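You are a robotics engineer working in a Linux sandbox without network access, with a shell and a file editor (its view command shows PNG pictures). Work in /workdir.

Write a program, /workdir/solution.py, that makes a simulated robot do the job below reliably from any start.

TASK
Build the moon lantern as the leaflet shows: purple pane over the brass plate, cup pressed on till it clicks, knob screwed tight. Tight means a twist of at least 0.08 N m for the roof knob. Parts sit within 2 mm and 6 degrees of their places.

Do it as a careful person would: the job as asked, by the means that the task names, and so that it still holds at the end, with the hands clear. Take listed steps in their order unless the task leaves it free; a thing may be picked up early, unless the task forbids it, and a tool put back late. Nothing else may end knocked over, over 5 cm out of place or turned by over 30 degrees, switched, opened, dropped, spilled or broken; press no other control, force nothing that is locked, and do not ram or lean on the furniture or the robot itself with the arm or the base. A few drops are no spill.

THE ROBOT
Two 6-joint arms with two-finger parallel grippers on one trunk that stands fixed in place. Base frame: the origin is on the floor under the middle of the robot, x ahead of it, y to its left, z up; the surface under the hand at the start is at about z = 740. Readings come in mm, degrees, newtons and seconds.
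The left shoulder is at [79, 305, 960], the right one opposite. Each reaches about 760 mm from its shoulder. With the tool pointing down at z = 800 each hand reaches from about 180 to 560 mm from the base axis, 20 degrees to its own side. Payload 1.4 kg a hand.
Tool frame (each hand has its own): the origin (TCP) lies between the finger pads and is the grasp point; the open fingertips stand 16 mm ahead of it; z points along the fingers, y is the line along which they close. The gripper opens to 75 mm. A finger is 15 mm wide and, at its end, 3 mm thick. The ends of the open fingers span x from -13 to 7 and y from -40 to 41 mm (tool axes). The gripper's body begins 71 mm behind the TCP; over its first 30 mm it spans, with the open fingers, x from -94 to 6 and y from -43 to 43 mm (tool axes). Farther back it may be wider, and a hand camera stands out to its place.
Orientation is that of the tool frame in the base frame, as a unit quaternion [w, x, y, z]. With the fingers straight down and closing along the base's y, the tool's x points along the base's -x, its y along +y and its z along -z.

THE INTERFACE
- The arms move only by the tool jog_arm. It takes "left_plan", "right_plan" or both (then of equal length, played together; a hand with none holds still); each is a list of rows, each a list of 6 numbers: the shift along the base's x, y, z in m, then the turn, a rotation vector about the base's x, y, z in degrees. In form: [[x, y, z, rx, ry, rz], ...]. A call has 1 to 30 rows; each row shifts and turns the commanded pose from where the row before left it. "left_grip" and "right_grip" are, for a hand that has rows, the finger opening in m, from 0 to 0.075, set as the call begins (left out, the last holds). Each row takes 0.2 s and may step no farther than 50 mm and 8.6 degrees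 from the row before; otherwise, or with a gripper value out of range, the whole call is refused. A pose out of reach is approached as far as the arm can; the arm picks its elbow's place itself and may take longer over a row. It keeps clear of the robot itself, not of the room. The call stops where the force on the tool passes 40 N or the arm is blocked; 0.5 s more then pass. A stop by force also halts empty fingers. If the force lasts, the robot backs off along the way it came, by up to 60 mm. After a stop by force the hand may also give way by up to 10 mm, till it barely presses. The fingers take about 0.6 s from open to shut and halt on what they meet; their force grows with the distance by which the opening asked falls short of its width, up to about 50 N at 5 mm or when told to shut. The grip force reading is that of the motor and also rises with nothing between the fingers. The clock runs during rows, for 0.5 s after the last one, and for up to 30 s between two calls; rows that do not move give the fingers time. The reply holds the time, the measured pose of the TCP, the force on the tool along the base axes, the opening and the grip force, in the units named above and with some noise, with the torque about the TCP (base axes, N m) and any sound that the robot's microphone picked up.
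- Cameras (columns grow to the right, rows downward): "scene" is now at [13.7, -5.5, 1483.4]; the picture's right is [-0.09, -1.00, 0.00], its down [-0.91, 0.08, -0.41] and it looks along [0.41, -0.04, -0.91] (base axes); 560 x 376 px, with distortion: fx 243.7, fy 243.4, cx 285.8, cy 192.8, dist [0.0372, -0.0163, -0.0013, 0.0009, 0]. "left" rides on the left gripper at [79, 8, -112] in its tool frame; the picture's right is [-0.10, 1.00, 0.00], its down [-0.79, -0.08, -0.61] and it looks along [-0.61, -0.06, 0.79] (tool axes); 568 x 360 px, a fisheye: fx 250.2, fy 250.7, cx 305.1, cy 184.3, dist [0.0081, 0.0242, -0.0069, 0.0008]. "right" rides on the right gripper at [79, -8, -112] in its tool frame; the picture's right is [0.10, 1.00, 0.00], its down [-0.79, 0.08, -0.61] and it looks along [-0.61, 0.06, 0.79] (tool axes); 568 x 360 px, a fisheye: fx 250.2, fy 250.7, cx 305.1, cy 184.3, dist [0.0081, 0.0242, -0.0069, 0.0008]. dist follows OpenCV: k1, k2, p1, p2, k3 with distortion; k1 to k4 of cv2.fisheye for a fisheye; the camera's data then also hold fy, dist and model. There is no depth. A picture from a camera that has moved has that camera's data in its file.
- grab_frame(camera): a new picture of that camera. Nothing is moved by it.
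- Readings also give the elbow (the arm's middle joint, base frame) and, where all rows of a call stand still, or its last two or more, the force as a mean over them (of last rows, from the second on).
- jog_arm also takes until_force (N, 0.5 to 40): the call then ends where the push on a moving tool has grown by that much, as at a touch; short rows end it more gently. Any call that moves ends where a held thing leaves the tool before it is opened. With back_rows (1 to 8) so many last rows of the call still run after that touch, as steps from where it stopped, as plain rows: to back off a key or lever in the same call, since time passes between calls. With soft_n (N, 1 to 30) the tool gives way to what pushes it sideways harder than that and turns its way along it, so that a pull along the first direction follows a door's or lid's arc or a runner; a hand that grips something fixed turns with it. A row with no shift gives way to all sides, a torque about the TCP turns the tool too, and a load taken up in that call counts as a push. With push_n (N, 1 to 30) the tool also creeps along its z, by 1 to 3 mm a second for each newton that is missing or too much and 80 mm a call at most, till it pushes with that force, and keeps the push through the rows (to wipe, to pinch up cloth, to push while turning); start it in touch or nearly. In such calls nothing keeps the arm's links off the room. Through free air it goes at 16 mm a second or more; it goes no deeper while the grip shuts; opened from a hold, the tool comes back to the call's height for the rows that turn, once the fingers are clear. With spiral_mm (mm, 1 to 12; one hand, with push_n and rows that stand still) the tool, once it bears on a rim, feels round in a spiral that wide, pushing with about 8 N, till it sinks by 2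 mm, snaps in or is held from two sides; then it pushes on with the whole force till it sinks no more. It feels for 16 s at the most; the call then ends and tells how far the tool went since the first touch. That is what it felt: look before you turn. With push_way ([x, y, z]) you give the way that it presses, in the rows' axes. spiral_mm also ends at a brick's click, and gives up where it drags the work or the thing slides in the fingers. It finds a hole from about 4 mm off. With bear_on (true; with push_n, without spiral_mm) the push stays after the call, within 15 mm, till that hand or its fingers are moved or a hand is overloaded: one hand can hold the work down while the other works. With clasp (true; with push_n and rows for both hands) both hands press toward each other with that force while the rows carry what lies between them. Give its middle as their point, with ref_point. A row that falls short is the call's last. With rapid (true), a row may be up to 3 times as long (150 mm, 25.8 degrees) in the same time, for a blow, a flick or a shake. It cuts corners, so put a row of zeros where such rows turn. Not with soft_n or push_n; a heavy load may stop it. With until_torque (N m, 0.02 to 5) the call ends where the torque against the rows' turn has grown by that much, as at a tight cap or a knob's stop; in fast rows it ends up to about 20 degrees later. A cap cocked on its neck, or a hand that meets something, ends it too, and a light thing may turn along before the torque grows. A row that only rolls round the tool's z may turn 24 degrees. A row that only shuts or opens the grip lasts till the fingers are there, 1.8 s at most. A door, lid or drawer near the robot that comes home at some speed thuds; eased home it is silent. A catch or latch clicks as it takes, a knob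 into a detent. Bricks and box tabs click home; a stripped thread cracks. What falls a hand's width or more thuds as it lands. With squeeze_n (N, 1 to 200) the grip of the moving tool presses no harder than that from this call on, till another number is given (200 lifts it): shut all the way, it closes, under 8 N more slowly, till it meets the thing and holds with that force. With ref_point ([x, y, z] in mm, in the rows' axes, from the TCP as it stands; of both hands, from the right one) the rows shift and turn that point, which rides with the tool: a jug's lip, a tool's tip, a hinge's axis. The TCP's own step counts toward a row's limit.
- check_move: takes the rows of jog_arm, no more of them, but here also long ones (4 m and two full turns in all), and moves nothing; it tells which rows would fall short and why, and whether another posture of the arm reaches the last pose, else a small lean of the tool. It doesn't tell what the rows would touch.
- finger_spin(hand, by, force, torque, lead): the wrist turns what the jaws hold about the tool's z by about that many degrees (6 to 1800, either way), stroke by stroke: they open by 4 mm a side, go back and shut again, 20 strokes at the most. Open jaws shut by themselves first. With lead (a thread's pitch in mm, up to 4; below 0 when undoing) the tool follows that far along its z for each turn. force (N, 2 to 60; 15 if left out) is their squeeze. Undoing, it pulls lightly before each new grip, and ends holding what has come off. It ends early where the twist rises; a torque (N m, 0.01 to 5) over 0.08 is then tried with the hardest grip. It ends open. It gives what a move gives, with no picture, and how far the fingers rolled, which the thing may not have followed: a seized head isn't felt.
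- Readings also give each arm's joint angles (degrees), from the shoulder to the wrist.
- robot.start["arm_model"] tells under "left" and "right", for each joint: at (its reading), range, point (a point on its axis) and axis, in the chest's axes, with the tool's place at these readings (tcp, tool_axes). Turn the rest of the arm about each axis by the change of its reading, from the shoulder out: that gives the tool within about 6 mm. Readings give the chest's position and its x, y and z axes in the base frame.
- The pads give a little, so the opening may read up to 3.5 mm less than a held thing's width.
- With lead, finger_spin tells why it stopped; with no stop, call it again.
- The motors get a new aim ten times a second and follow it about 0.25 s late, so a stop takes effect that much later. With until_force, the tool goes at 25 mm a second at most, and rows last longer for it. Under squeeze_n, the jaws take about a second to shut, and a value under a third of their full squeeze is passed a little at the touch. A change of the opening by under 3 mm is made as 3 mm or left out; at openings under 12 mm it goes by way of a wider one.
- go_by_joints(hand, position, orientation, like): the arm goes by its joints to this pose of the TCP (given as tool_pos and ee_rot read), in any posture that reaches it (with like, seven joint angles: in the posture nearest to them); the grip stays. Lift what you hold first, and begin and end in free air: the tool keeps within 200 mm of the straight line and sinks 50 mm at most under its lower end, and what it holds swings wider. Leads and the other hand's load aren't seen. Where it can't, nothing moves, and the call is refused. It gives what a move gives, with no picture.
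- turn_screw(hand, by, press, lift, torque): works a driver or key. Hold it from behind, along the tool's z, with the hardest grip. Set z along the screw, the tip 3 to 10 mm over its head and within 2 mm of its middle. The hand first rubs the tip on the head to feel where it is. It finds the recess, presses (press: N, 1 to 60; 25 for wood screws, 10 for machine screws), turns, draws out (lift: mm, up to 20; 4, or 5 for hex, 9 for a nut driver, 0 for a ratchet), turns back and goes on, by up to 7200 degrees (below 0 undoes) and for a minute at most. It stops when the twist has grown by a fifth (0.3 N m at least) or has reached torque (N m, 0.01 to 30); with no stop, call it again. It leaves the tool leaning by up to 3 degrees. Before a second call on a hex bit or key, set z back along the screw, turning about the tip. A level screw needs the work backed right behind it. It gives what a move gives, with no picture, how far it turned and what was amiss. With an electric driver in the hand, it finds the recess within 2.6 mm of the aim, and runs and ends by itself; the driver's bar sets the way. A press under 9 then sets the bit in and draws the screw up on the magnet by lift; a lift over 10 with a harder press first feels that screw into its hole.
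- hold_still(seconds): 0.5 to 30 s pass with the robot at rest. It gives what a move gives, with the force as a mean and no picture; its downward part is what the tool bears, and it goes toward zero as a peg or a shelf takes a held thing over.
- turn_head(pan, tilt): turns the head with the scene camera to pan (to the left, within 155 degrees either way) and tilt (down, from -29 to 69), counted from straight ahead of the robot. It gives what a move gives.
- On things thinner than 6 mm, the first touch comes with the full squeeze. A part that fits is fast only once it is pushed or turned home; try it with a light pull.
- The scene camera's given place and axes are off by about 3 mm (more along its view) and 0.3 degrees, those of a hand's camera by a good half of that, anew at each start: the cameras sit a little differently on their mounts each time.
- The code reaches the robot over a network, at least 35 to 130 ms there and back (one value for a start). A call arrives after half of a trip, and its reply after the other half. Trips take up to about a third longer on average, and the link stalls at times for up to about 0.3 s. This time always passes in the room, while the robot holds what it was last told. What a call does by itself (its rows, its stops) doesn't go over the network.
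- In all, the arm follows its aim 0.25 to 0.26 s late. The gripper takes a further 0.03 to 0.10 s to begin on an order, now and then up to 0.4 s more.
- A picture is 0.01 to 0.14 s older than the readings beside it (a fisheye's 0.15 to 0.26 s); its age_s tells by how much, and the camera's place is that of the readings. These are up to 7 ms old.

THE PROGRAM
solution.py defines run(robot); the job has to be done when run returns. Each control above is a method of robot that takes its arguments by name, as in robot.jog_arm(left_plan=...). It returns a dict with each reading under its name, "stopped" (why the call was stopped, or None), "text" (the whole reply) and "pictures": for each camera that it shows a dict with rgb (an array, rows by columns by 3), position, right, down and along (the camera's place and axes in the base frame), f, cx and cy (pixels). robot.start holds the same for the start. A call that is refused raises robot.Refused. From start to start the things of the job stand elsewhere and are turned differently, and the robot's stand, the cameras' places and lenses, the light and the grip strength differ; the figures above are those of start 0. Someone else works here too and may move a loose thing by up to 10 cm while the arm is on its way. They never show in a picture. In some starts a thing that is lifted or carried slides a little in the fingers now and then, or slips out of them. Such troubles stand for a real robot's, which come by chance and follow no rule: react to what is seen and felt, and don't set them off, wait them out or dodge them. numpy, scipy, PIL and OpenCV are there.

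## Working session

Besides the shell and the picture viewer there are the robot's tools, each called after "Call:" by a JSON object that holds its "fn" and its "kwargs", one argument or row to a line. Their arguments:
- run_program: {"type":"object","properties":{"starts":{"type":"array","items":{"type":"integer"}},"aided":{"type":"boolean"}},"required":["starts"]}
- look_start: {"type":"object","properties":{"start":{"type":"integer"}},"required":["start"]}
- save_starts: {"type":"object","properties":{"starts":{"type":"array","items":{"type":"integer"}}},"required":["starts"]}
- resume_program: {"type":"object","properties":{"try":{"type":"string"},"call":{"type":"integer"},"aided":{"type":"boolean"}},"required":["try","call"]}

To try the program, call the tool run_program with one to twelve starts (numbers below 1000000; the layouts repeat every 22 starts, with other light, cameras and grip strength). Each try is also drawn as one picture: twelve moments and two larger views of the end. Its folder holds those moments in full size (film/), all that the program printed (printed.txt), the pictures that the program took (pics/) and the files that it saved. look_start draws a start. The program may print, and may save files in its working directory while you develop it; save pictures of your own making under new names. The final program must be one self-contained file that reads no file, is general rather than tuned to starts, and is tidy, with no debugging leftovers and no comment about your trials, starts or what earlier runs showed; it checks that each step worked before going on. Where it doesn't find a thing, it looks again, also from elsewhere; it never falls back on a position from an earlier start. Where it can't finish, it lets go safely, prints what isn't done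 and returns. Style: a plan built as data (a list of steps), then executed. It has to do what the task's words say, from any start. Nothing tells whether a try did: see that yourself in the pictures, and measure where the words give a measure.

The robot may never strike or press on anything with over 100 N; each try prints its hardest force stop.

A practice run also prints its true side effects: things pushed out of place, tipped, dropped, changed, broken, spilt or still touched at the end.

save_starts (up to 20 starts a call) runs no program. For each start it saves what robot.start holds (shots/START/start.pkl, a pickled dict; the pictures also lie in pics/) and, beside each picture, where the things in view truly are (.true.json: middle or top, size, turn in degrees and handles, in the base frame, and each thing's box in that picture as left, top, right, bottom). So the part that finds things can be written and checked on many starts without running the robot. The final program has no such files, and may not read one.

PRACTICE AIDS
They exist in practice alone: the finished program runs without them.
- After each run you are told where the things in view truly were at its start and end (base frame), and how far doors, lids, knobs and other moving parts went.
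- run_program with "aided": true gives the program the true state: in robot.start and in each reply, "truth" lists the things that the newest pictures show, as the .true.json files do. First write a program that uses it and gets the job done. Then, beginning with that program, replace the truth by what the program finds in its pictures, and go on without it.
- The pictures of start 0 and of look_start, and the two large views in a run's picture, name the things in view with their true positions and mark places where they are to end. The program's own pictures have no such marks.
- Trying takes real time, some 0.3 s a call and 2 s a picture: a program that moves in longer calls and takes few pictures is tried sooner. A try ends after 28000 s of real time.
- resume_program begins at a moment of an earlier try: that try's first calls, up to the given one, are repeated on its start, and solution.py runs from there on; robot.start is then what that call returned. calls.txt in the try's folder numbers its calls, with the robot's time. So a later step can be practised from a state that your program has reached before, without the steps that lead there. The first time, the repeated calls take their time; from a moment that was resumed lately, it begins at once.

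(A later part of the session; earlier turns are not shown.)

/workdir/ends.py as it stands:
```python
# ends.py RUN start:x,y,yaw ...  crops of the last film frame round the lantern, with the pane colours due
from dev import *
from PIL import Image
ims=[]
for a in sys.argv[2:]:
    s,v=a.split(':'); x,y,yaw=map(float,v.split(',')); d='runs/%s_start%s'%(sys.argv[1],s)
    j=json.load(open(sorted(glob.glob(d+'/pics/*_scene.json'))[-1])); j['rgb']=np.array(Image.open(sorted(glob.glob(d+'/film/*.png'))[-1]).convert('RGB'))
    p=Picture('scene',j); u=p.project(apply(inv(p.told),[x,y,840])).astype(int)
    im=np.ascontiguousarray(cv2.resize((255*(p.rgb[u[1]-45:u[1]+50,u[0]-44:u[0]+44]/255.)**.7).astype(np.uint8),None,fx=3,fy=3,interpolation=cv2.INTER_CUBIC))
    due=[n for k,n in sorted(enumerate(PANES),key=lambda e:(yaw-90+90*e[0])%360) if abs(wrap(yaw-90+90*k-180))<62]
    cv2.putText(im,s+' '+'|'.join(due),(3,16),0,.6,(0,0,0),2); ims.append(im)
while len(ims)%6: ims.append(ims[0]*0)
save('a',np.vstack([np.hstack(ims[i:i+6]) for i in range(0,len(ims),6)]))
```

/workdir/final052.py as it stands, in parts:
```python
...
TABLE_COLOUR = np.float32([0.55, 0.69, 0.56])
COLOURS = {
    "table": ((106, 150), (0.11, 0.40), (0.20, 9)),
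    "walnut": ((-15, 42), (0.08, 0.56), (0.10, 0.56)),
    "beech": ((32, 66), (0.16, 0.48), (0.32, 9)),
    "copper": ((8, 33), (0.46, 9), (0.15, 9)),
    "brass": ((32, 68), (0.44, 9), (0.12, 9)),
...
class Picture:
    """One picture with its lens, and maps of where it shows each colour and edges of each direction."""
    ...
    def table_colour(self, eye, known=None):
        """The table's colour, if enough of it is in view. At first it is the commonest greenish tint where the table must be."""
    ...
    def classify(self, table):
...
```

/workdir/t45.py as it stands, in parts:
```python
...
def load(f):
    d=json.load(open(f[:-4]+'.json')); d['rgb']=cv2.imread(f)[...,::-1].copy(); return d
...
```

View /workdir/v/a.png

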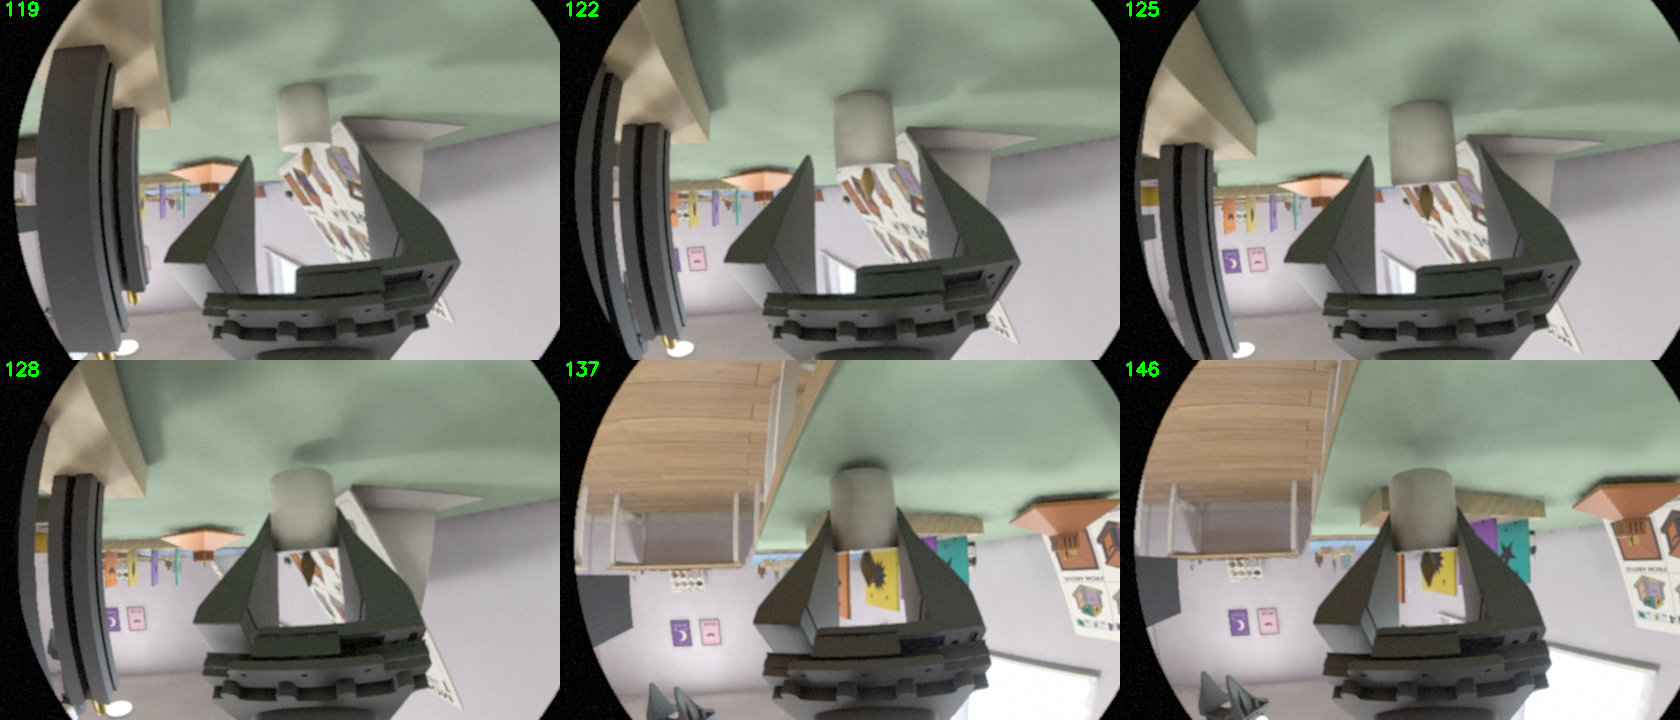

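```bash
cd /workdir && cat src/e_belief.py
```

```text
# ---------------------------------------------------------------- what is where

ARM_ERRORS = {  # mean and standard deviation: of the joints' errors, of the shoulder's place and of the camera's
    "offset": (0, np.radians([0.4, 0.5, 0.5, 2.2, 2.2, 2.2])),
    "flex": (np.radians([0.4, 0, 0.5, 0.75]), np.radians([0.25] * 4)),
    "drift": (0, np.radians([0.12] * 3 + [0.16] * 3)),
    "jitter": (0, np.radians([0.04] * 3 + [0.07] * 3)),
    "shoulder": (spread(0, 0, -2, 0, -0.8, 0), spread(3, 3, 3, 0.15, 0.35, 0)),
    "mount": (0, spread(1.2, 1.2, 2.4, 0.17, 0.17, 0.17)),
}
BACKLASH = np.array([0.6, 0, 0, 0, 0.33, 0.13])  # the share of a small lead of its command by which a reading runs ahead
NAMES = (*RESTS, *POSTS, *PANES, "jaws")
ON_TABLE = spread(0, 0, 0.15, 0.05, 0.05, 0)


class Belief:
    """A Kalman filter over the arms' errors, the cameras' errors and the poses of all things."""

    def __init__(self, arms):
        self.arms, self.block, means, sizes = arms, {}, [], []
        blocks = {(hand, key): error for hand in HANDS for key, error in ARM_ERRORS.items()}
        blocks.update({name: (0, np.zeros(6)) for name in NAMES}, scene=(0, spread(3, 3, 5, 0.3, 0.3, 0.3)))
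        for key, (mean, size) in blocks.items():
            self.block[key] = slice(len(sizes), len(sizes) + len(size))
            means += list(mean + 0 * size)
            sizes += list(size)
        self.x, self.sizes = np.array(means), np.array(sizes)
        carry = np.eye(len(sizes))
        for hand, arm in arms.items():  # the joints' errors turn a tool far more than they shift it
            carry[self.block[hand, "shoulder"], self.block[hand, "offset"]][:3] = -arm.chain.jacobian(arm.q)[:3]
        self.cov = carry * self.sizes ** 2 @ carry.T
        self.local, self.holder, self.parent, self.seat = {}, {}, {}, {}
        self.head = None

    # ---- arms and cameras

    def joint_errors(self, hand, q):
        """The matrix that turns the state into the differences between true and read joint angles."""
        points, axes, tool = self.arms[hand].chain.links(q)
        rows = np.zeros((6, len(self.x)))
        for key in ("offset", "drift", "jitter"):
            rows[:, self.block[hand, key]] = np.eye(6)
        levers = np.cross(axes[1:5], points[1:5] - apply(tool, [-40, 0, -90]))[:, 2]
        rows[1:5, self.block[hand, "flex"]] = np.diag(levers / [400, 400, 150, 150])
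        return rows

    def posture(self, hand):
        """The true joint angles."""
        arm = self.arms[hand]
        return arm.q + BACKLASH * (arm.q - arm.aim).clip(-0.009, 0.009) + self.joint_errors(hand, arm.q) @ self.x

    def reading_for(self, hand, true):
        errors = self.joint_errors(hand, true - self.x[self.block[hand, "offset"]]) @ self.x
        return true - errors + self.x[self.block[hand, "jitter"]]

    def footing(self, hand):
        """How a whole arm lies off its given place."""
        origin = self.arms[hand].chain.origin
        return shift(*origin) @ twist(self.x[self.block[hand, "shoulder"]]) @ shift(*-origin)

    def links(self, hand, true):
        """Where the joints' points, their axes and the tool truly are in true postures."""
        (points, axes, tool), footing = self.arms[hand].chain.links(true), self.footing(hand)
        return apply(footing, points), axes @ footing[:3, :3].T, footing @ tool

    def tool(self, hand, rate=False):
        """The true pose of a tool; with rate, also how it twists with the state."""
        points, axes, tool = self.links(hand, self.posture(hand))
        if not rate:
            return tool
        change = np.vstack([np.cross(points, axes).T, axes.T]) @ self.joint_errors(hand, self.arms[hand].q)
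        change[:, self.block[hand, "shoulder"]] = adjoint(shift(*points[0]))
        return tool, change

    def solve(self, hand, tool):
        """The true joint angles for true tool poses, and how many degrees they keep from the limits."""
        chain = self.arms[hand].chain
        true, room = chain.solve(inv(self.footing(hand)) @ tool)
        return true, np.minimum(room + 1, chain.room(true - self.x[self.block[hand, "offset"]]))

    def arm_touched(self, hand):
        """A touch takes up the play in the joints, and bends the arm."""
        block = self.block[hand, "jitter"]
        self.cov[block, block] += np.diag(np.radians([0.2, 0.15, 0.15, 0.25, 0.25, 0.2]) ** 2)

    def arm_moved(self, hand, by):
        """Errors that belong to one posture fade as the arm leaves it."""
        jitter = 0.95 * np.exp(-np.abs(by) / 0.01 - norm(by) / 0.05)
        for key, kept in (("drift", np.full(6, np.exp(-norm(by) / 0.8))), ("jitter", jitter)):
            block = self.block[hand, key]
            self.x[block] *= kept
            self.cov[block] *= kept[:, None]
            self.cov[:, block] *= kept
            self.cov[block, block] += np.diag(self.sizes[block] ** 2 * (1 - kept ** 2))

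    def frame(self, key, local, hand):
        """The pose of something fixed to a hand or to the room, and how it twists with the state."""
        place, change = self.tool(hand, rate=True) if hand else (np.eye(4), np.zeros((6, len(self.x))))
        place = place @ local @ twist(self.x[self.block[key]])
        change[:, self.block[key]] += adjoint(place)
        return place, change

    def camera(self, name):
        if name == "scene":
            return self.frame("scene", self.head, None)
        return self.frame((name, "mount"), self.arms[name].mount, name)

    # ---- things

    def thing(self, name):
        return self.frame(name, self.local[name], self.holder.get(name))

    def pose(self, name):
        hand = self.holder.get(name)
        return (self.tool(hand) if hand else np.eye(4)) @ self.local[name] @ twist(self.x[self.block[name]])

    def middle(self, name):
        return apply(self.pose(name), shape_of(name).middle)

    def bodies(self, skip=()):
        return [(self.pose(name), shape_of(name)) for name in self.local if name not in skip]

    def children(self, name):
        return [child for child in NAMES if self.parent.get(child) == name]

    def family(self, name):
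        return [name] + [member for child in self.children(name) for member in self.family(child)]

    def root(self, name):
        return self.root(self.parent[name]) if name in self.parent else name

    def assign(self, name, local, change, noise):
        """Gives a thing a new pose, whose error is change times the state's error, plus noise. Its contents go along."""
        block = self.block[name]
        self.local[name], self.x[block] = local, 0
        rows = change @ self.cov
        own = rows @ change.T + noise
        self.cov[block], self.cov[:, block] = rows, rows.T
        self.cov[block, block] = own
        for child in self.children(name):
            self.join(child, name, *self.seat[child])

    @staticmethod
    def noise(place, sizes, about):
        carry = adjoint(inv(place) @ about) * sizes
        return carry @ carry.T

    def put(self, name, place, sizes):
        """A thing stands alone on the table."""
        self.holder.pop(name, None)
        self.parent.pop(name, None)
        about = shift(*apply(place, shape_of(name).middle)[:2], TABLE)
        self.assign(name, place, np.zeros((6, len(self.x))), self.noise(place, sizes + ON_TABLE, about))

    def join(self, name, parent, offset, sizes):
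        """A thing sits in another one."""
        self.holder.pop(name, None)
        self.parent[name], self.seat[name] = parent, (offset, sizes)
        if parent in self.holder:
            self.holder[name] = self.holder[parent]
        if parent in self.local:
            change = np.zeros((6, len(self.x)))
            change[:, self.block[parent]] = adjoint(inv(offset))
            self.assign(name, self.local[parent] @ twist(self.x[self.block[parent]]) @ offset, change, np.diag(sizes ** 2))

    def take(self, name, hand, grasp):
        """The fingers close: they centre and square the thing, and leave the rest of its pose as it was."""
        (place, change), (tool, tool_change) = self.thing(name), self.tool(hand, rate=True)
        free = np.array([1, 0, 1, 0, 1, 0])
        local = inv(grasp @ twist(free * untwist(inv(grasp) @ inv(place) @ tool)))
        change = adjoint(inv(local)) @ (free[:, None] * (adjoint(inv(tool)) @ (change - tool_change)))
        self.parent.pop(name, None)
        self.holder[name] = hand
        self.assign(name, local, change, self.noise(local, spread(0.7, 0.2, 0.7, 0.4, 1.0, 0.4), np.eye(4)))

    def set_down(self, name, place):
        """A held thing comes to rest on the table, in this pose or nearly."""
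        about = shift(*apply(place, shape_of(name).middle)[:2], TABLE)
        level = np.array([1, 1, 0, 0, 0, 1])[:, None] * (adjoint(inv(about)) @ self.thing(name)[1])
        self.holder.pop(name)
        self.assign(name, place, adjoint(inv(place) @ about) @ level, self.noise(place, spread(3, 3, 0, 0, 0, 3) + ON_TABLE, about))

    def relabel(self, name, by):
        """The same thing in the same spot, with its frame turned to another of its like sides."""
        change = np.zeros((6, len(self.x)))
        change[:, self.block[name]] = adjoint(inv(by))
        for child in self.children(name):
            self.seat[child] = (inv(by) @ self.seat[child][0], self.seat[child][1])
        self.assign(name, self.local[name] @ twist(self.x[self.block[name]]) @ by, change, 0)

    def forget(self, name):
        """A thing, and all that sits in it, is no longer known to be anywhere."""
        for member in self.family(name):
            self.local.pop(member, None)
            self.holder.pop(member, None)
        self.parent.pop(name, None)

    def loosen(self, name, sizes):
        """A thing, and all that sits in it, may have moved: on the table, or in the fingers."""
        hand = self.holder.get(name)
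        about = self.tool(hand) if hand else shift(*self.middle(name)[:2], TABLE)
        if name in self.parent:
            about = self.pose(name)
        carry = np.zeros((len(self.x), 6))
        for member in self.family(name):
            carry[self.block[member]] = adjoint(inv(self.pose(member)) @ about) * sizes
        self.cov += carry @ carry.T

    def lower(self, name, by):
        """A held thing, with all that sits in it, has slid down in the fingers, and has perhaps turned there."""
        tool = self.tool(self.holder[name])
        for member in self.family(name):
            self.local[member] = inv(tool) @ shift(z=-by) @ tool @ self.local[member]
        self.loosen(name, spread(1, 0.2, 1.5, 1, 2, 0.5))

    def copy(self):
        return [part.copy() for part in (self.x, self.cov, self.local, self.holder, self.parent, self.seat)]

    def restore(self, saved):
        self.x, self.cov, self.local, self.holder, self.parent, self.seat = (part.copy() for part in saved)

    def hand_bodies(self, hand, tool=None):
        arm = self.arms[hand]
        tool = self.tool(hand) if tool is None else tool
        return [(tool @ shift(y=side * arm.width / 2), shape) for side, shape in FINGERS] + [(tool, PALM)]

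    def arm_bodies(self, hand):
        arm = self.arms[hand]
        points, axes, _ = self.links(hand, self.posture(hand))
        bodies = self.hand_bodies(hand) + [(self.tool(hand) @ arm.mount, CAMERA)]
        for start, end in (points[1:3], points[2:4]):
            way = unit(end - start)
            bodies.append((pose(np.c_[np.cross(axes[1], way), axes[1], way], start), LINK))
        return bodies


# ---------------------------------------------------------------- fitting things to pictures

class Sight:
    """Fits the belief to one picture."""

    def __init__(self, belief, picture):
        self.belief, self.picture, self.seen, self.matches = belief, picture, {}, {}
        self.random = np.random.default_rng(0)

    def relative(self, names):
        """Each thing's pose as the camera sees it, and how these twist with the state."""
        eye, eye_change = self.belief.camera(self.picture.camera)
        things = [self.belief.thing(name) for name in names]
        return ([inv(eye) @ place for place, _ in things],
                np.vstack([adjoint(inv(place)) @ (change - eye_change) for place, change in things]))

    def robot_bodies(self):
        bodies = [(np.eye(4), STAND, 6.0)]
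        for hand in HANDS * ("jaws" not in self.belief.local):
            own = hand == self.picture.camera
            bodies += [(p, s, 2.0 if own else 6.0) for p, s in (self.belief.hand_bodies if own else self.belief.arm_bodies)(hand)]
        return bodies

    def outlines(self, names):
        belief = self.belief
        back = inv(belief.camera(self.picture.camera)[0])
        places = {name: back @ belief.pose(name) for name in belief.local}
        robot = [(back @ place, shape, margin) for place, shape, margin in self.robot_bodies()]
        outlines = {}
        for name in names:
            shape = shape_of(name)
            if self.picture.shows(apply(places[name], shape.points[::7])).any():
                others = [(place, shape_of(n), -0.3 if belief.root(n) == belief.root(name) else 1.0)
                          for n, place in places.items() if n != name]
                outline = Outline(self.picture, shape, places[name], robot + others)
                if outline.rim.sum() >= 8:
                    outlines[name] = outline
        return outlines

    def search(self, outlines):
        """Tries poses as widely as they are in doubt, and moves the belief to the one that matches best."""
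        belief, picture = self.belief, self.picture
        places, change = self.relative(list(outlines))
        values, vectors = np.linalg.eigh(change @ belief.cov @ change.T)
        vectors, sizes = vectors[:, values > 1e-10], np.sqrt(values[values > 1e-10])
        probes, moves = [], []
        for k, (outline, place) in enumerate(zip(outlines.values(), places)):
            pixels, rate = outline.pixels(picture, place)
            probes.append(outline.probes(pixels))
            moves.append(rate @ (vectors * sizes)[6 * k:6 * k + 6])
        chosen = self.random.permutation(sum(map(len, moves)))[:160]
        spots, channels, weights = (np.concatenate(column)[chosen] for column in zip(*probes))
        moves = np.concatenate(moves)[chosen]
        _, reach, modes = np.linalg.svd(moves.reshape(2 * len(chosen), -1), full_matrices=False)
        reach /= np.sqrt(len(chosen))
        modes, reach = modes[reach > 0.4][:7], reach[reach > 0.4][:7]
        if not len(reach):
            return
        moves = (moves @ modes.T).reshape(-1, len(reach))
        stages = ((2.5, int(np.clip(40 * reach[0] ** 2, 300, 2500)), 9.0), (2.5, 300, 3.0), (2.5, 200, 1.5),
                  (0.8, 300, 1.2), (0.8, 200, 0.6))
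        best = np.zeros((1, len(reach)))
        for blur, count, step in stages[0 if reach[0] > 1.5 else 3:]:
            width = np.minimum(1.2, step / reach) if step < 9 else 1.2
            trials = best[self.random.integers(len(best), size=count)] + width * self.random.normal(size=(count, len(reach)))
            trials = np.vstack([best, trials])
            at = spots + (trials @ moves.T).reshape(len(trials), -1, 1, 2)
            score = (picture.stack(blur)[picture.flat_index(channels, at)] * weights).sum((1, 2)) / len(chosen)
            best = trials[np.argsort(0.004 * (trials ** 2).sum(1) - score)[:8]]
        belief.x += belief.cov @ change.T @ (vectors / sizes) @ (modes.T @ best[0])

    def measure(self, outline, place, reach):
        """The normal equations that the edges near an outline give for a twist of the thing, and how well it matches."""
        pixels, rate = outline.pixels(self.picture, place)
        offset, contrast = self.picture.edges_near(pixels, outline.normals, reach)
        rows = (rate * outline.normals[..., None]).sum(1)
        sigma = np.hypot(0.3, 0.2 / outline.pixel_mm)
        clear = contrast ** 2 / (contrast ** 2 + 0.04 ** 2)
        weight = clear * (0.5 + 0.5 * outline.rim) / (1 + (offset / (sigma * reach)) ** 2) ** 1.5
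        weight *= min(1, 40 / len(pixels)) / sigma ** 2
        spots, channels, signs = outline.probes(pixels)
        tint = self.picture.colour.ravel()[self.picture.flat_index(channels[:, 1:], spots[:, 1:])]
        inside = signs[:, 1:] > 0
        met = clear * np.exp(-0.5 * (offset / (2.2 * sigma)) ** 2)
        match = np.sqrt(np.average(met, weights=0.15 + outline.rim) * min(1, 0.15 + tint[inside].sum() / max(inside.sum(), 1)))
        normal, middle = rows.T @ (rows * weight[:, None]), outline.points.mean(0)
        pixel, view = outline.pixel_mm.mean(), middle - inv(place)[:3, 3]
        lever = np.sqrt(((outline.points - middle) ** 2).sum(1).mean())
        bias, coarse = np.hypot(0.12, 0.3 * pixel), max(1, pixel / 0.8) ** 1.5  # blur and shadows falsify depth and tilt most
        depth, roll = coarse * 0.5 * pixel * norm(view) / lever, 0.6 * bias / lever
        axes = np.linalg.svd(view[None])[2].T
        carry = adjoint(pose(axes, middle)) * [np.hypot(bias, depth), bias, bias, roll, coarse * roll, coarse * roll]
        damp = inv(np.eye(6) + normal @ carry @ carry.T)
        return damp @ normal, damp @ rows.T @ (weight * offset), match

    def fit(self, names, least=0.6, guessed=False):
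        """Fits the things together and keeps what the well matched ones tell. Gives each seen thing's match."""
        belief, before = self.belief, self.belief.x.copy()
        outlines = self.outlines(names)
        if outlines:
            self.search(outlines)
            outlines = self.outlines(names)
        if not outlines:
            belief.x = before
            return {}
        if guessed:  # a place guessed from this very picture says nothing about the camera
            belief.loosen(names[0], spread(40, 40, 0, 0, 0, 0))
        size = 6 * len(outlines)
        for reach in (4, 4, 3, 3, 2, 2, 1.5, 1.5):
            places, change = self.relative(list(outlines))
            information, pull, matches = np.zeros((size, size)), np.zeros(size), {}
            for k, (name, outline) in enumerate(outlines.items()):
                block = slice(6 * k, 6 * k + 6)
                normal, gradient, matches[name] = self.measure(outline, places[k], reach)
                if matches[name] > (least if reach < 2 else least / 2):
                    information[block, block], pull[block] = normal, gradient
            gain = belief.cov @ change.T @ inv(np.eye(size) + information @ change @ belief.cov @ change.T)
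            belief.x = before + gain @ (pull + information @ change @ (belief.x - before))
        belief.cov -= gain @ information @ change @ belief.cov
        belief.cov = (belief.cov + belief.cov.T) / 2
        self.seen.update(outlines)
        return matches

    def agreement(self, name, matches=None):
        """How well a thing and its contents match, taken together; None if too little of them is in view."""
        matches = self.matches if matches is None else matches
        family = [member for member in self.belief.family(name) if member in matches]
        if any(self.seen[member].share > 0.25 for member in family):
            return np.average([matches[member] for member in family], weights=[self.seen[member].rim.sum() for member in family])

    def sag(self, name):
        """How far a thing has plainly slid down in the fingers of this camera's hand, or zero.

        Most of its edges run the way that it slides, so only those count that do not."""
        belief, picture, drops = self.belief, self.picture, np.arange(-4, 15.1, 0.5)
        back, place = inv(belief.camera(picture.camera)[0]), belief.pose(name)
        bodies = [(back @ finger, shape, -0.5) for finger, shape in belief.hand_bodies(picture.camera)]
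        bodies += [(back @ belief.pose(child), shape_of(child), 0) for child in belief.children(name)]
        outline = Outline(picture, shape_of(name), back @ shift(z=-3) @ place, bodies)
        pixels = np.array([picture.project(apply(back @ shift(z=-drop) @ place, outline.points)) for drop in drops])
        telling = np.minimum(np.abs(((pixels[10] - pixels[8]) * outline.normals).sum(1)), 1) ** 2
        if telling.sum() < 3:
            return 0.0
        spots, channels, weights = outline.probes(pixels[0])
        values = picture.stack(0.8)[picture.flat_index(channels, spots + (pixels - pixels[0])[:, :, None])] * weights
        scores = np.array([values.sum(2) @ telling / telling.sum(), values[..., 0] @ telling / (weights[:, 0] @ telling)])
        gains, edge_gains = scores - scores[:, np.abs(drops) <= 1].max(1, keepdims=True)
        plain = (drops >= 2.5) & (gains - 0.01 * drops > 0.07) & (edge_gains > 0.05)
        return drops[np.where(plain, gains - 0.004 * drops, 0).argmax()] * plain.any()

    def fit_jaws(self):
        """The wide open fingers tell how a hand's camera sits on its mount."""
        self.belief.holder["jaws"] = self.picture.camera
        self.belief.assign("jaws", np.eye(4), np.zeros((6, len(self.belief.x))), 0)
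        self.fit(["jaws"], 0.3)
        self.belief.forget("jaws")

    def tint(self, colour, points, skip):
        """How much of a colour those of the points show that are in view, and how many these are."""
        belief, picture = self.belief, self.picture
        eye = belief.camera(picture.camera)[0]
        bodies = self.robot_bodies() + [(place, shape, 1.0) for place, shape in belief.bodies(skip)]
        points = apply(inv(eye), points)[~hidden(eye[:3, 3], points, bodies)]
        pixels = picture.project(points[picture.shows(points)])
        if not len(pixels):
            return 0.0, 0
        return float(picture.sample(picture.colour[list(COLOURS).index(colour)], pixels[None]).mean()), len(pixels)

    # ---- finding things anew

    def from_above(self, channel, height, skip=()):
        """A colour map laid flat at a height, on the table's grid, and where it is in plain view."""
        belief, picture = self.belief, self.picture
        eye = belief.camera(picture.camera)[0]
        points = np.dstack([*GRID, np.full(GRID[0].shape, TABLE + height)])
        seen = apply(inv(eye), points)
        cover = np.zeros(picture.rgb.shape[:2], np.uint8)
        for place, shape in belief.bodies(skip) + [body[:2] for body in self.robot_bodies()]:
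            corners = apply(inv(eye) @ place, shape.points)
            corners = corners[unit(corners)[:, 2] > 0.2]
            if len(corners) > 2:
                cv2.fillConvexPoly(cover, cv2.convexHull(np.rint(picture.project(corners)).astype(np.int32)), 255)
        pixels = picture.project(seen)
        plain = picture.shows(seen) & (picture.sample(cv2.dilate(cover, np.ones((3, 3))), pixels) == 0)
        return picture.sample(picture.colour[channel], pixels) * plain, plain

    def guesses(self, name, region):
        """Lists of likely poses, one list for each place where the thing's colour lies amid bare table."""
        shape, found = shape_of(name), []
        for rest, yaws, height in RESTS[name]:
            skip = self.belief.family(name)
            (own, plain), (table, _) = (self.from_above(c, height, skip) for c in (shape.colours[0], 0))
            half = int(shape.radius / CELL) + 5
            for yaw in yaws:
                place = turn(z=yaw) @ shift(*-apply(rest, shape.middle)[:2]) @ rest
                inner = np.zeros((2 * half + 1,) * 2, np.float32)
                for corners in shape.corners:
                    cells = np.rint(16 * (apply(place, corners)[:, :2] / CELL + half)).astype(np.int32)
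                    cv2.fillConvexPoly(inner, cv2.convexHull(cells), 1, shift=4)
                ring = cv2.dilate(inner, np.ones((7, 7))) - cv2.dilate(inner, np.ones((3, 3)))
                inner, ring = inner / inner.sum(), ring / ring.sum()
                filled = cv2.filter2D(own * region, -1, inner - ring / 2)
                score = np.maximum(filled, 0) * (0.2 + cv2.filter2D(table + np.float32(0.4) * ~plain, -1, ring))
                found.append((score, place))
        for _ in range(3):
            peaks = [(score.max(), np.unravel_index(score.argmax(), score.shape), place) for score, place in found]
            peaks.sort(key=lambda peak: -peak[0])
            if peaks[0][0] < 0.1:
                return
            yield [shift(GRID[0][cell], GRID[1][cell], TABLE) @ place @ shift(y=aside) for value, cell, place in peaks[:12]
                   if value > (0.6 if shape.radius < 40 else 0.85) * peaks[0][0]
                   for aside in ((0, -100, 100) if name == "leaflet" else (0,))]  # a pale wall blurs the leaflet's ends
            for score, _ in found:
                score[around([axis[peaks[0][1]] for axis in GRID], shape.radius)] = 0

    def sort_panes(self):
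        """Finds in which order the panes stand in their rack."""
        belief, face = self.belief, np.array([[x, 0, z] for x in range(-32, 33, 8) for z in range(40, 95, 6)])
        slots = [belief.seat[pane] for pane in PANES]
        tints = [[self.tint(colour, apply(belief.pose(slot), face), [slot])[0] for slot in PANES] for colour in PANES]
        for pane, slot in zip(PANES, linear_sum_assignment(tints, maximize=True)[1]):
            belief.join(pane, "pane rack", *slots[slot])

    def find(self, name, region):
        """Looks for a thing, with all that sits in it, in a region of the table. Gives the match, or zero."""
        belief, saved, best = self.belief, self.belief.copy(), (0.6, None)
        before, radius = belief.pose(name) if name in belief.local else None, shape_of(name).radius
        doubt = 6 if radius < 150 else 20
        for places in self.guesses(name, region):
            for place in places:
                if before is not None and name in SYMMETRY:
                    turned_by = yaw_of(place) - yaw_of(before)
                    place = place @ turn(z=wrap(turned_by, SYMMETRY[name]) - turned_by)
                belief.restore(saved)
                belief.put(name, place, spread(doubt, doubt, 0, 0, 0, 12 if radius < 40 else 5))
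                match = self.fit([name], 0.4, guessed=True).get(name, 0) * value_at(region, belief.middle(name))
                if match > 0.45 and belief.children(name):
                    if name == "pane rack" and before is None:
                        self.sort_panes()
                    match = np.mean([match, *self.fit(belief.family(name)).values()])
                if match > best[0]:
                    best = (match, belief.copy())
            if best[0] > 0.8:
                break
        belief.restore(best[1] or saved)
        return best[0] if best[1] else 0.0

    def try_poses(self, name, places, doubt):
        """Fits a thing from each of these poses, moved to where it is. Gives the matches and the fitted poses."""
        belief, saved, middle, results = self.belief, self.belief.copy(), self.belief.middle(name), []
        for place in places:
            belief.put(name, shift(*(middle - apply(place, shape_of(name).middle))[:2]) @ place, spread(6, 6, 0, 0, 0, doubt))
            results.append((self.fit([name], 0.3, guessed=True).get(name, 0), belief.pose(name)))
            belief.restore(saved)
        return map(np.array, zip(*results))


CELL = 4.0
GRID = np.meshgrid(np.arange(100, 940, CELL), np.arange(-700, 760, CELL))


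def around(point, radius):
    return np.hypot(GRID[0] - point[0], GRID[1] - point[1]) < radius


def cells_of(points):
    return np.rint((points[..., :2] - [GRID[0][0, 0], GRID[1][0, 0]]) / CELL).astype(int)


def value_at(values, points):
    """What a map of the table holds under the points."""
    cells = cells_of(points)
    return values[cells[..., 1].clip(0, values.shape[0] - 1), cells[..., 0].clip(0, values.shape[1] - 1)]
```

```bash
cd /workdir && cat src/d_picture.py && grep -n "candle" src/c_parts.py && cat dev.py | head -40 && python ends.py 052 154:296,-54,9 156:348,-38,160 158:371,-14,144 160:362,-22,-10 162:377,-7,59 164:348,-141,-172 190:312,-54,79 192:385,-29,-111 194:379,-4,-3 196:302,-36,-87 197:334,-14,-22 && cp v/a.png v/ends052.png
```

```text
# ---------------------------------------------------------------- pictures

TURNS = 8


class Picture:
    """One picture with its lens, and maps of where it shows each colour and edges of each direction."""

    def __init__(self, camera, data):
        self.camera, self.rgb = camera, np.asarray(data["rgb"])
        self.focal = np.array([data["f"], data.get("fy", data["f"])])
        self.centre = np.array([data["cx"], data["cy"]])
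        self.lens, self.fisheye = np.asarray(data["dist"], float), data["model"] == "fisheye"
        left, _, right = np.linalg.svd(np.array([data["right"], data["down"], data["along"]]).T)
        self.told = pose(left @ right, data["position"])
        self.size = np.array(self.rgb.shape[1::-1])
        self.light = ((np.arange(256) / 255) ** 1.5).astype(np.float32)[self.rgb]
        self.maps = {}

    def project(self, points):
        k = self.lens
        if self.fisheye:
            radius = np.hypot(points[..., 0], points[..., 1]) + 1e-9
            angle = np.arctan2(radius, points[..., 2])
            a2 = angle * angle
            scale = angle * (1 + a2 * (k[0] + a2 * (k[1] + a2 * (k[2] + a2 * k[3])))) / radius
            return points[..., :2] * scale[..., None] * self.focal + self.centre
        x, y = (np.clip(points[..., i] / np.maximum(points[..., 2], 1), -2, 2) for i in (0, 1))
        r2 = x * x + y * y
        scale = 1 + r2 * (k[0] + r2 * (k[1] + r2 * k[4]))
        return np.stack([x * scale + 2 * k[2] * x * y + k[3] * (r2 + 2 * x * x),
                         y * scale + k[2] * (r2 + 2 * y * y) + 2 * k[3] * x * y], -1) * self.focal + self.centre

    def shows(self, points):
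        pixels = self.project(points)
        ahead = unit(points)[..., 2] > 0.45
        return ahead & (pixels > 4).all(-1) & (pixels < self.size - 5).all(-1)

    def sample(self, image, pixels):
        pixels = pixels.astype(np.float32)
        return cv2.remap(image, pixels[..., 0], pixels[..., 1], cv2.INTER_LINEAR)

    def table_colour(self, eye, known=None):
        """The table's colour, if enough of it is in view. At first it is the commonest greenish tint where the table must be."""
        x, y = np.meshgrid(np.arange(340, 700, 6.0), np.arange(-450, 550, 6.0))
        points = apply(inv(eye), np.stack([x, y, 0 * x + TABLE], -1))
        values = self.sample(self.rgb, self.project(points))[self.shows(points)].astype(np.float32) / 255
        if known is None:
            tints = np.log((values[:, ::2] + 0.01) / (values[:, 1:2] + 0.01))
            alike = np.abs(tints[::25, None] - tints).max(2) < 0.05
            known = np.median(values[alike[(alike @ (values @ [-0.5, 1.05, -0.5])).argmax()]], 0)
        ratios = np.log((values + 0.01) / known)
        values = values[(np.abs(ratios - ratios[:, 1:2]).max(1) < 0.09) & (ratios[:, 1] > -0.45)]
        return np.median(values, 0) if len(values) > 1500 else known

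    def classify(self, table):
        gains = (TABLE_COLOUR / table / 255).astype(np.float32)
        balanced = self.rgb * gains
        glare = np.clip((self.rgb.min(2, keepdims=True) - np.float32(225)) / 25, 0, 1)
        hsv = cv2.cvtColor(balanced + glare * (balanced.max(2, keepdims=True) - balanced), cv2.COLOR_RGB2HSV)
        channels = ((hsv[..., 0] + 130) % 360 - 130, hsv[..., 1].copy(), hsv[..., 2].copy())
        self.colour = np.zeros((len(COLOURS) + 1,) + self.rgb.shape[:2], np.float32)
        for image, ranges in zip(self.colour, COLOURS.values()):
            depth = [np.minimum(c - low, high - c) / soft for c, (low, high), soft in zip(channels, ranges, (7, 0.1, 0.1))]
            np.clip(np.minimum(np.minimum(depth[0], depth[1]), depth[2]) + 0.5, 0, 1, out=image)

    def stack(self, blur):
        """The colour maps followed by the edge maps, blurred and flattened."""
        if not self.maps:
            smooth = cv2.GaussianBlur(self.rgb.astype(np.float32), (0, 0), 0.7)
            gx, gy = (cv2.Sobel(smooth, -1, *order, scale=1 / 8) for order in ((1, 0), (0, 1)))
            total = np.ones((1, 3), np.float32)
            xx, yy, xy = (cv2.transform(a * b, total) for a, b in ((gx, gx), (gy, gy), (gx, gy)))
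            same, differ = (xx - yy) / (xx + yy + 60), 2 * xy / (xx + yy + 60)
            angles = np.arange(TURNS, dtype=np.float32) * np.float32(2 * np.pi / TURNS)
            self.maps[0] = [*self.colour] + [same * np.cos(a) + differ * np.sin(a) for a in angles]
        if blur not in self.maps:
            self.maps[blur] = np.array([cv2.GaussianBlur(m, (0, 0), blur) for m in self.maps[0]]).ravel()
        return self.maps[blur]

    def flat_index(self, channel, pixels):
        column = np.clip(np.rint(pixels[..., 0]).astype(int), 0, self.size[0] - 1)
        row = np.clip(np.rint(pixels[..., 1]).astype(int), 0, self.size[1] - 1)
        return (channel * self.size[1] + row) * self.size[0] + column

    def edges_near(self, pixels, normals, reach):
        """Along each normal: the offset of the likeliest edge, and its contrast (zero where there is none)."""
        offsets = np.arange(-reach - 1.5, reach + 1.51, 0.5)
        line = pixels[:, None] + offsets[None, :, None] * normals[:, None]
        aside = normals[:, None, ::-1] * [0.8, -0.8]
        profile = sum(self.sample(self.light, line + k * aside) for k in (-1, 0, 1)) / 3
        slope = norm(profile[:, 2:] - profile[:, :-2], axis=2) / np.sqrt(profile.mean((1, 2)) + 0.01)[:, None]
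        before, here, after, offsets = slope[:, :-2], slope[:, 1:-1], slope[:, 2:], offsets[2:-2]
        merit = (here >= before) * (here >= after) * here / (here + 0.12) * np.exp(-0.5 * (offsets / reach) ** 2)
        best, rows = merit.argmax(1), np.arange(len(pixels))
        a, b, c = before[rows, best], here[rows, best], after[rows, best]
        offset = offsets[best] + 0.25 * np.clip((a - c) / np.minimum(a - 2 * b + c, -1e-9), -1, 1)
        return offset, b * (merit[rows, best] > 0)


def hidden(eye, points, bodies):
    """Which of the points lie behind one of the bodies, each given as pose, shape and margin."""
    behind = np.zeros(len(points), bool)
    way = unit(points - eye)
    for place, shape, margin in bodies:
        to = apply(place, shape.middle) - eye
        near = np.flatnonzero(~behind & (to @ to - np.maximum(way @ to, 0) ** 2 < (shape.radius + margin) ** 2))
        if len(near):
            back = inv(place)
            behind[near] = shape.hit(apply(back, eye), apply(back, points[near]), margin)[0] < 1
    return behind


class Outline:
    """The points on a thing's edges that a camera should see, with the colour due on either side of each."""

    def __init__(self, picture, shape, seen_from, bodies):
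        eye = inv(seen_from)[:3, 3]
        view = eye - shape.points
        one, other = (shape.n1 * view).sum(1), (shape.n2 * view).sum(1)
        keep = np.flatnonzero(np.where(shape.sharp, (one > 0) | (other > 0), one * other < 0))
        keep = keep[shape.hit(eye, shape.points[keep], -0.15)[0] > 1]
        self.whole = len(keep)
        keep = keep[picture.shows(apply(seen_from, shape.points[keep]))]
        keep = keep[~hidden(np.zeros(3), apply(seen_from, shape.points[keep]), bodies)]
        points, along, view = shape.points[keep], shape.along[keep], view[keep]
        across = unit(np.cross(view, along)) * (norm(view, axis=1) / picture.focal[0])[:, None]
        pixels = picture.project(apply(seen_from, points))
        ahead = picture.project(apply(seen_from, points + along)) - pixels
        normals = unit(ahead)[:, ::-1] * [1, -1]
        normals *= np.sign(((picture.project(apply(seen_from, points + across)) - pixels) * normals).sum(1))[:, None]
        solid = shape.hit(eye, np.vstack([points + k * across for k in (0.4, -0.4, 1.6, -1.6)]))[1].reshape(4, -1)
        rim = (solid[:2] < 0).any(0)
        gaps = pixels[None] - pixels[:, None]
        crowded = ((np.abs((gaps * normals[:, None]).sum(2)) < 2.2) & (np.abs(normals @ normals.T) > 0.8)
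                   & (np.abs((gaps * unit(ahead)[:, None]).sum(2)) < np.maximum(2.5, 2.5 * norm(ahead, axis=1))[:, None])
                   & (norm(np.cross(points[None] - points[:, None], along[:, None]), axis=2) > 1.5)).any(1)
        use = (rim | ~crowded) & (norm(ahead, axis=1) * norm(view, axis=1) > 0.15 * picture.focal[0])
        self.share = len(keep) / max(self.whole, 1)
        self.points, self.normals, self.rim = points[use], normals[use], rim[use]
        self.sides = shape.colours[solid[2:, use]]
        self.pixel_mm = norm(view[use], axis=1) / picture.focal[0]

    def pixels(self, picture, seen_from):
        """Where the points fall, and how that changes with a twist of the thing."""
        points = apply(seen_from, self.points)
        pixels = picture.project(points)
        rate = np.stack([(picture.project(points + 0.01 * axis) - pixels) / 0.01 for axis in seen_from[:3, :3].T], -1)
        return pixels, np.concatenate([rate, np.cross(self.points[:, None], rate)], -1)

    def probes(self, pixels):
        """Places, maps and weights whose weighted sum is high where the thing is: its edges, and its colour inside only."""
        angle = np.arctan2(self.normals[:, 1], self.normals[:, 0])
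        edge = len(COLOURS) + 1 + np.rint(angle / np.pi * TURNS).astype(int) % TURNS
        own = np.where(self.sides < 0, self.sides[::-1], self.sides)
        weight = np.where(self.sides < 0, -0.5, 0.5 + 0.3 * self.rim) * (own >= 0)
        return (np.stack([pixels, pixels + 1.6 * self.normals, pixels - 1.6 * self.normals], 1),
                np.c_[edge, own.T % (len(COLOURS) + 1)], np.c_[0.5 + 0.5 * self.rim, weight.T])
63:    "candle": Shape().body(*turned((36.5, 0), (36.5, 41)), colour="white")
86:    "candle": [(np.eye(4), [0], 22)],
94:    "candle": spread(0.6, 0.6, 0.5, 0.3, 0.3, 0), "crown": spread(0.7, 0.7, 0.3, 0.2, 0.2, 0.7),
106:    "candle": ("cup", spun(shift(z=9), 15)),
136:    "candle": Fit(11, (1.0, 1.0), (3, 3, 5)),
import glob,pickle,sys,time,io,contextlib,json
for f in sorted(glob.glob('/workdir/src/*.py')): exec(compile(open(f).read(),f,'exec'))
_l0,_s0=Eyes.look,Eyes.sight
exec(open('/workdir/devhead.py').read()); Eyes.look,Eyes.sight=_l0,_s0
def note(*a): print(*[np.round(x,1).tolist() if isinstance(x,np.ndarray) else round(x,2) if isinstance(x,float) else x for x in a])
np.set_printoptions(precision=2,suppress=True,linewidth=220)
def save(n,im): cv2.imwrite('/workdir/v/'+n+'.png',np.ascontiguousarray(im[...,::-1]))
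def rundir(r): return glob.glob(f'/workdir/runs/{r}*')[0]
def true_poses(truth):
    out={}; posts=[]; panes=[]
    for t in truth:
        n=t['name']; x,y,z=t['centre']; Y=turn(z=t['yaw'])
        if n=='roof knob': out['knob']=shift(x,y,z)@Y@turn(y=t['tilt'])@shift(z=-17.5)
        elif n=='grooved post': posts.append(shift(x,y,z-49)@Y)
        elif n=='lantern pane': panes.append(shift(x,y,z)@Y@turn(x=1)@shift(z=-49))
        elif n.split()[0] in('lantern','battery','candle','pane','post'): out[{'lantern base':'base','battery candle':'candle','lantern crown':'crown','lantern roof':'roof','candle cup':'cup','pane holder':'pane rack','post holder':'post rack'}[n]]=shift(x,y,t['foot_top_z'][0])@Y
    if len(posts)==4: out.update({f'post {i+1}':p for i,p in enumerate(posts)})
    if len(panes)==4: out.update(zip(('purple','orange','teal','yellow'),panes))
    return out
def q2R(q): return Rotation.from_quat([q[1],q[2],q[3],q[0]]).as_matrix()
def overlay(sight,names=None,s=2,matches={}):
    p=sight.picture; b=sight.belief; im=cv2.resize((255*(p.rgb/255.)**.75).astype(np.uint8),None,fx=s,fy=s,interpolation=cv2.INTER_CUBIC); back=inv(b.camera(p.camera)[0])
    for n,o in sight.outlines(names or list(b.local)).items():
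        u=(p.project(apply(back@b.pose(n),o.points))+.5)*s-.5
        for q,r in zip(u,o.rim): cv2.circle(im,tuple(np.round(q*16).astype(int)),10,(255,0,255) if r else (0,255,255),-1,cv2.LINE_AA,4)
        if n in matches: cv2.putText(im,'%.2f'%matches[n],tuple(u[u[:,1].argmin()].astype(int)),0,.5,(255,255,0) if matches[n]>.6 else (255,0,0),1,cv2.LINE_AA)
    return im
class Still:
    def __init__(s,cam,data): s.r={'pictures':{cam:data}}
    def grab_frame(s,camera): return s.r
def snap(r,call,cls=None):
    st,cam,data=pickle.load(open(rundir(r)+'/st/p%03d.pkl'%int(call),'rb')); return revive(cls or globals().get('Builder',Hands),Still(cam,data),pickle.loads(st)),cam
def marked(r,call): return revive(globals().get('Builder',Hands),None,pickle.load(open(rundir(r)+'/st/m%03d.pkl'%int(call),'rb')))
def upgrade(b):
    # old snapshot -> present state layout
    n=Belief(b.arms)
    if n.block==b.block: return
    old=np.concatenate([np.arange(len(b.x))[s] for k,s in b.block.items() if k in n.block]); new=np.concatenate([np.arange(len(n.x))[n.block[k]] for k in b.block if k in n.block])
    n.x[new]=b.x[old]; n.cov[np.ix_(new,new)]=b.cov[np.ix_(old,old)]; b.x,b.cov,b.block,b.sizes=n.x,n.cov,n.block,n.sizes
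_rv=revive
```

View /workdir/v/ends052.png

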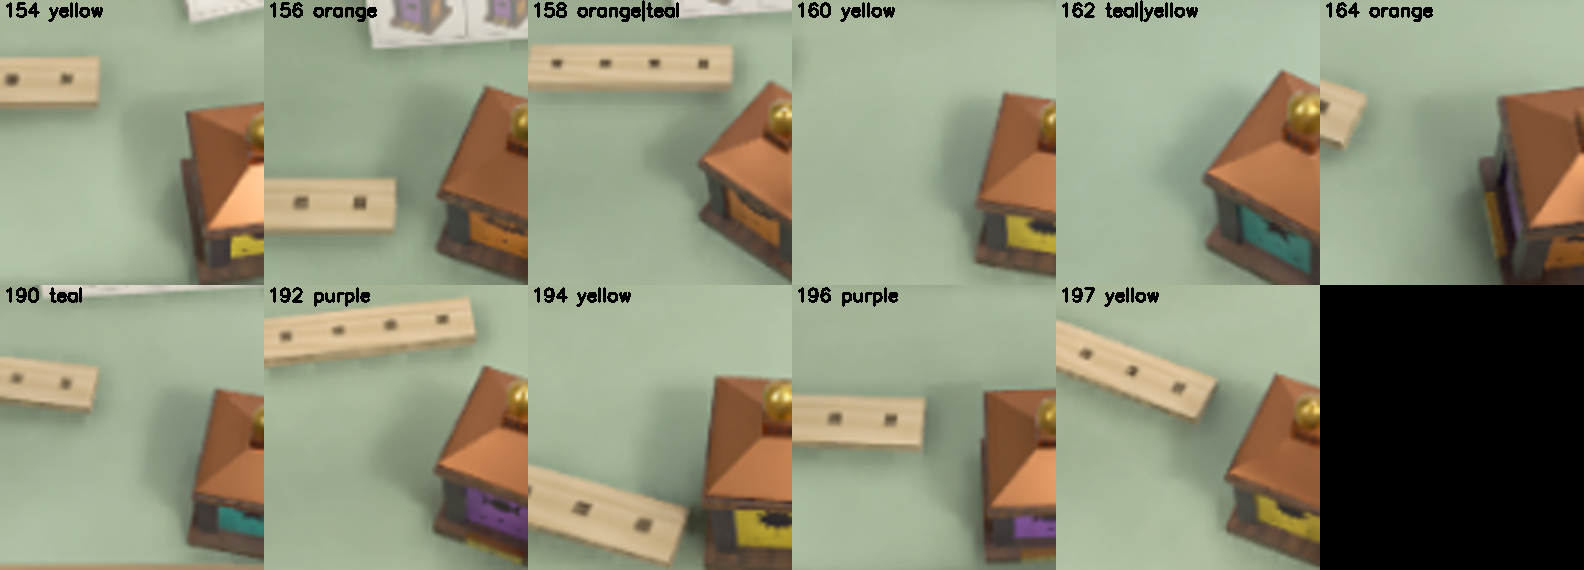

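```bash
cd /workdir && sed -n 1,32p src/c_parts.py | cut -c1-170; cat > t80.py <<'EOF'
from dev import *
from PIL import Image
d='runs/052_start188/pics/'
def pic(f):
    j=json.load(open(f)); j['rgb']=np.array(Image.open(f[:-4]+'png').convert('RGB')); return Picture(f.split('_')[-1][:-5],j)
known=None
W=list(COLOURS).index('white')
for f in sorted(glob.glob(d+'*_left.json')):
    p=pic(f); known=p.table_colour(p.told,known); p.classify(known); n=int(f.split('/')[-1][:3])
    if n>=119 and n<175:
        hsv=cv2.cvtColor(p.rgb*(TABLE_COLOUR/known/255).astype(np.float32),cv2.COLOR_RGB2HSV)
        print(n,known,[ (hsv[y-2:y+3,x-2:x+3].mean((0,1)).round(2).tolist(),round(float(p.colour[W,y-2:y+3,x-2:x+3].mean()),2)) for x,y in ((277,135),(300,114),(328,135),(300,180))])
EOF
python t80.py; ls runs/052_start154/film; python -c "
from PIL import Image;import glob
for f in sorted(glob.glob('/workdir/runs/052_start154/film/*.png'))[-2:]: print(f,Image.open(f).size)"
```

```text
# ---------------------------------------------------------------- the kit

QUARTERS = [turn(z=90 * k) for k in range(4)]
PANES = ("purple", "orange", "teal", "yellow")
FIXTURES = ("leaflet", "pane rack", "post rack")
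DECK, CHIMNEY = 22.0, 56.0  # the heights of the base's top and of the roof's
THREAD, PITCH = 6.0, 1.0
ON_ITS_CONE = 129  # the tilt of the knob when it has rolled onto its pointed end


def block(a, b, low, high, x=0.0, y=0.0):
    return rect(a, b, low, x, y), rect(a, b, high, x, y)


def turned(*profile):
    return [circle(diameter, z, count=32 if profile[0][0] > 15 else 12) for diameter, z in profile]


def base_shape():
    shape = Shape().body(*block(132, 132, 0, DECK), colour="walnut")
    for quarter in QUARTERS:
        shape.outline(apply(quarter, rect(14.4, 14.4, DECK, 45, 45)))
    return shape.body(*turned((6, DECK), (6, 28)), colour="brass")


def post_shape():
    corner = [(10, 10), (2.5, 10), (2.5, 5), (-2.5, 5), (-2.5, 10), (-10, 10)]
    ring = np.array(corner + [(-10, -10)] + [(y, x) for x, y in corner[:0:-1]], float)
    shape = Shape().solid(*block(20, 20, 0, 100), colour="black")
    shape.outline(*[np.c_[ring, np.full(len(ring), z)] for z in (0, 100)])
119 [0.54 0.62 0.52] [([110.33000183105469, 0.18000000715255737, 0.6800000071525574], 0.37), ([86.0, 0.18000000715255737, 0.5400000214576721], 0.97), ([84.58999633789062, 0.17000000178813934, 0.4399999976158142], 0.43), ([125.33999633789062, 0.3100000023841858, 0.3799999952316284], 0.05)]
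122 [0.55 0.63 0.53] [([92.11000061035156, 0.1899999976158142, 0.4699999988079071], 0.69), ([88.87999725341797, 0.1899999976158142, 0.46000000834465027], 0.64), ([84.61000061035156, 0.18000000715255737, 0.4000000059604645], 0.04), ([51.08000183105469, 0.3700000047683716, 0.550000011920929], 0.23)]
125 [0.55 0.63 0.53] [([92.0, 0.20999999344348907, 0.49000000953674316], 0.73), ([91.37999725341797, 0.18000000715255737, 0.38999998569488525], 0.02), ([87.91999816894531, 0.1899999976158142, 0.36000001430511475], 0.0), ([81.56999969482422, 0.14000000059604645, 0.4699999988079071], 0.67)]
128 [0.54 0.62 0.52] [([84.52999877929688, 0.20000000298023224, 0.5699999928474426], 0.85), ([90.54000091552734, 0.2199999988079071, 0.4300000071525574], 0.33), ([87.47000122070312, 0.20999999344348907, 0.4300000071525574], 0.27), ([77.87000274658203, 0.17000000178813934, 0.3700000047683716], 0.06)]
137 [0.55 0.64 0.53] [([68.80999755859375, 0.20000000298023224, 0.3499999940395355], 0.0), ([84.38999938964844, 0.20999999344348907, 0.3100000023841858], 0.0), ([87.63999938964844, 0.1899999976158142, 0.41999998688697815], 0.18), ([61.9900016784668, 0.14000000059604645, 0.3199999928474426], 0.0)]
146 [0.49 0.57 0.47] [([61.369998931884766, 0.20000000298023224, 0.38999998569488525], 0.01), ([84.23999786376953, 0.2199999988079071, 0.3700000047683716], 0.0), ([85.56999969482422, 0.1899999976158142, 0.47999998927116394], 0.8), ([50.79999923706055, 0.18000000715255737, 0.3199999928474426], 0.0)]
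155 [0.45 0.52 0.43] [([66.93000030517578, 0.2199999988079071, 0.3499999940395355], 0.0), ([85.5199966430664, 0.20999999344348907, 0.3100000023841858], 0.0), ([87.7300033569336, 0.1899999976158142, 0.4300000071525574], 0.25), ([54.720001220703125, 0.1599999964237213, 0.3100000023841858], 0.0)]
164 [0.47 0.55 0.45] [([67.30999755859375, 0.20000000298023224, 0.3799999952316284], 0.01), ([86.12999725341797, 0.20999999344348907, 0.3400000035762787], 0.0), ([88.79000091552734, 0.1899999976158142, 0.44999998807907104], 0.5), ([51.41999816894531, 0.17000000178813934, 0.3400000035762787], 0.0)]
173 [0.48 0.57 0.47] [([62.400001525878906, 0.1899999976158142, 0.3799999952316284], 0.0), ([79.66000366210938, 0.20999999344348907, 0.3400000035762787], 0.0), ([85.12999725341797, 0.18000000715255737, 0.44999998807907104], 0.53), ([54.72999954223633, 0.1599999964237213, 0.33000001311302185], 0.0)]
00_0s.png
01_56s.png
02_99s.png
03_153s.png
04_256s.png
05_360s.png
06_556s.png
07_727s.png
08_896s.png
09_1006s.png
10_1181s.png
11_1397s.png
/workdir/runs/052_start154/film/10_1181s.png (640, 400)
/workdir/runs/052_start154/film/11_1397s.png (640, 400)
```

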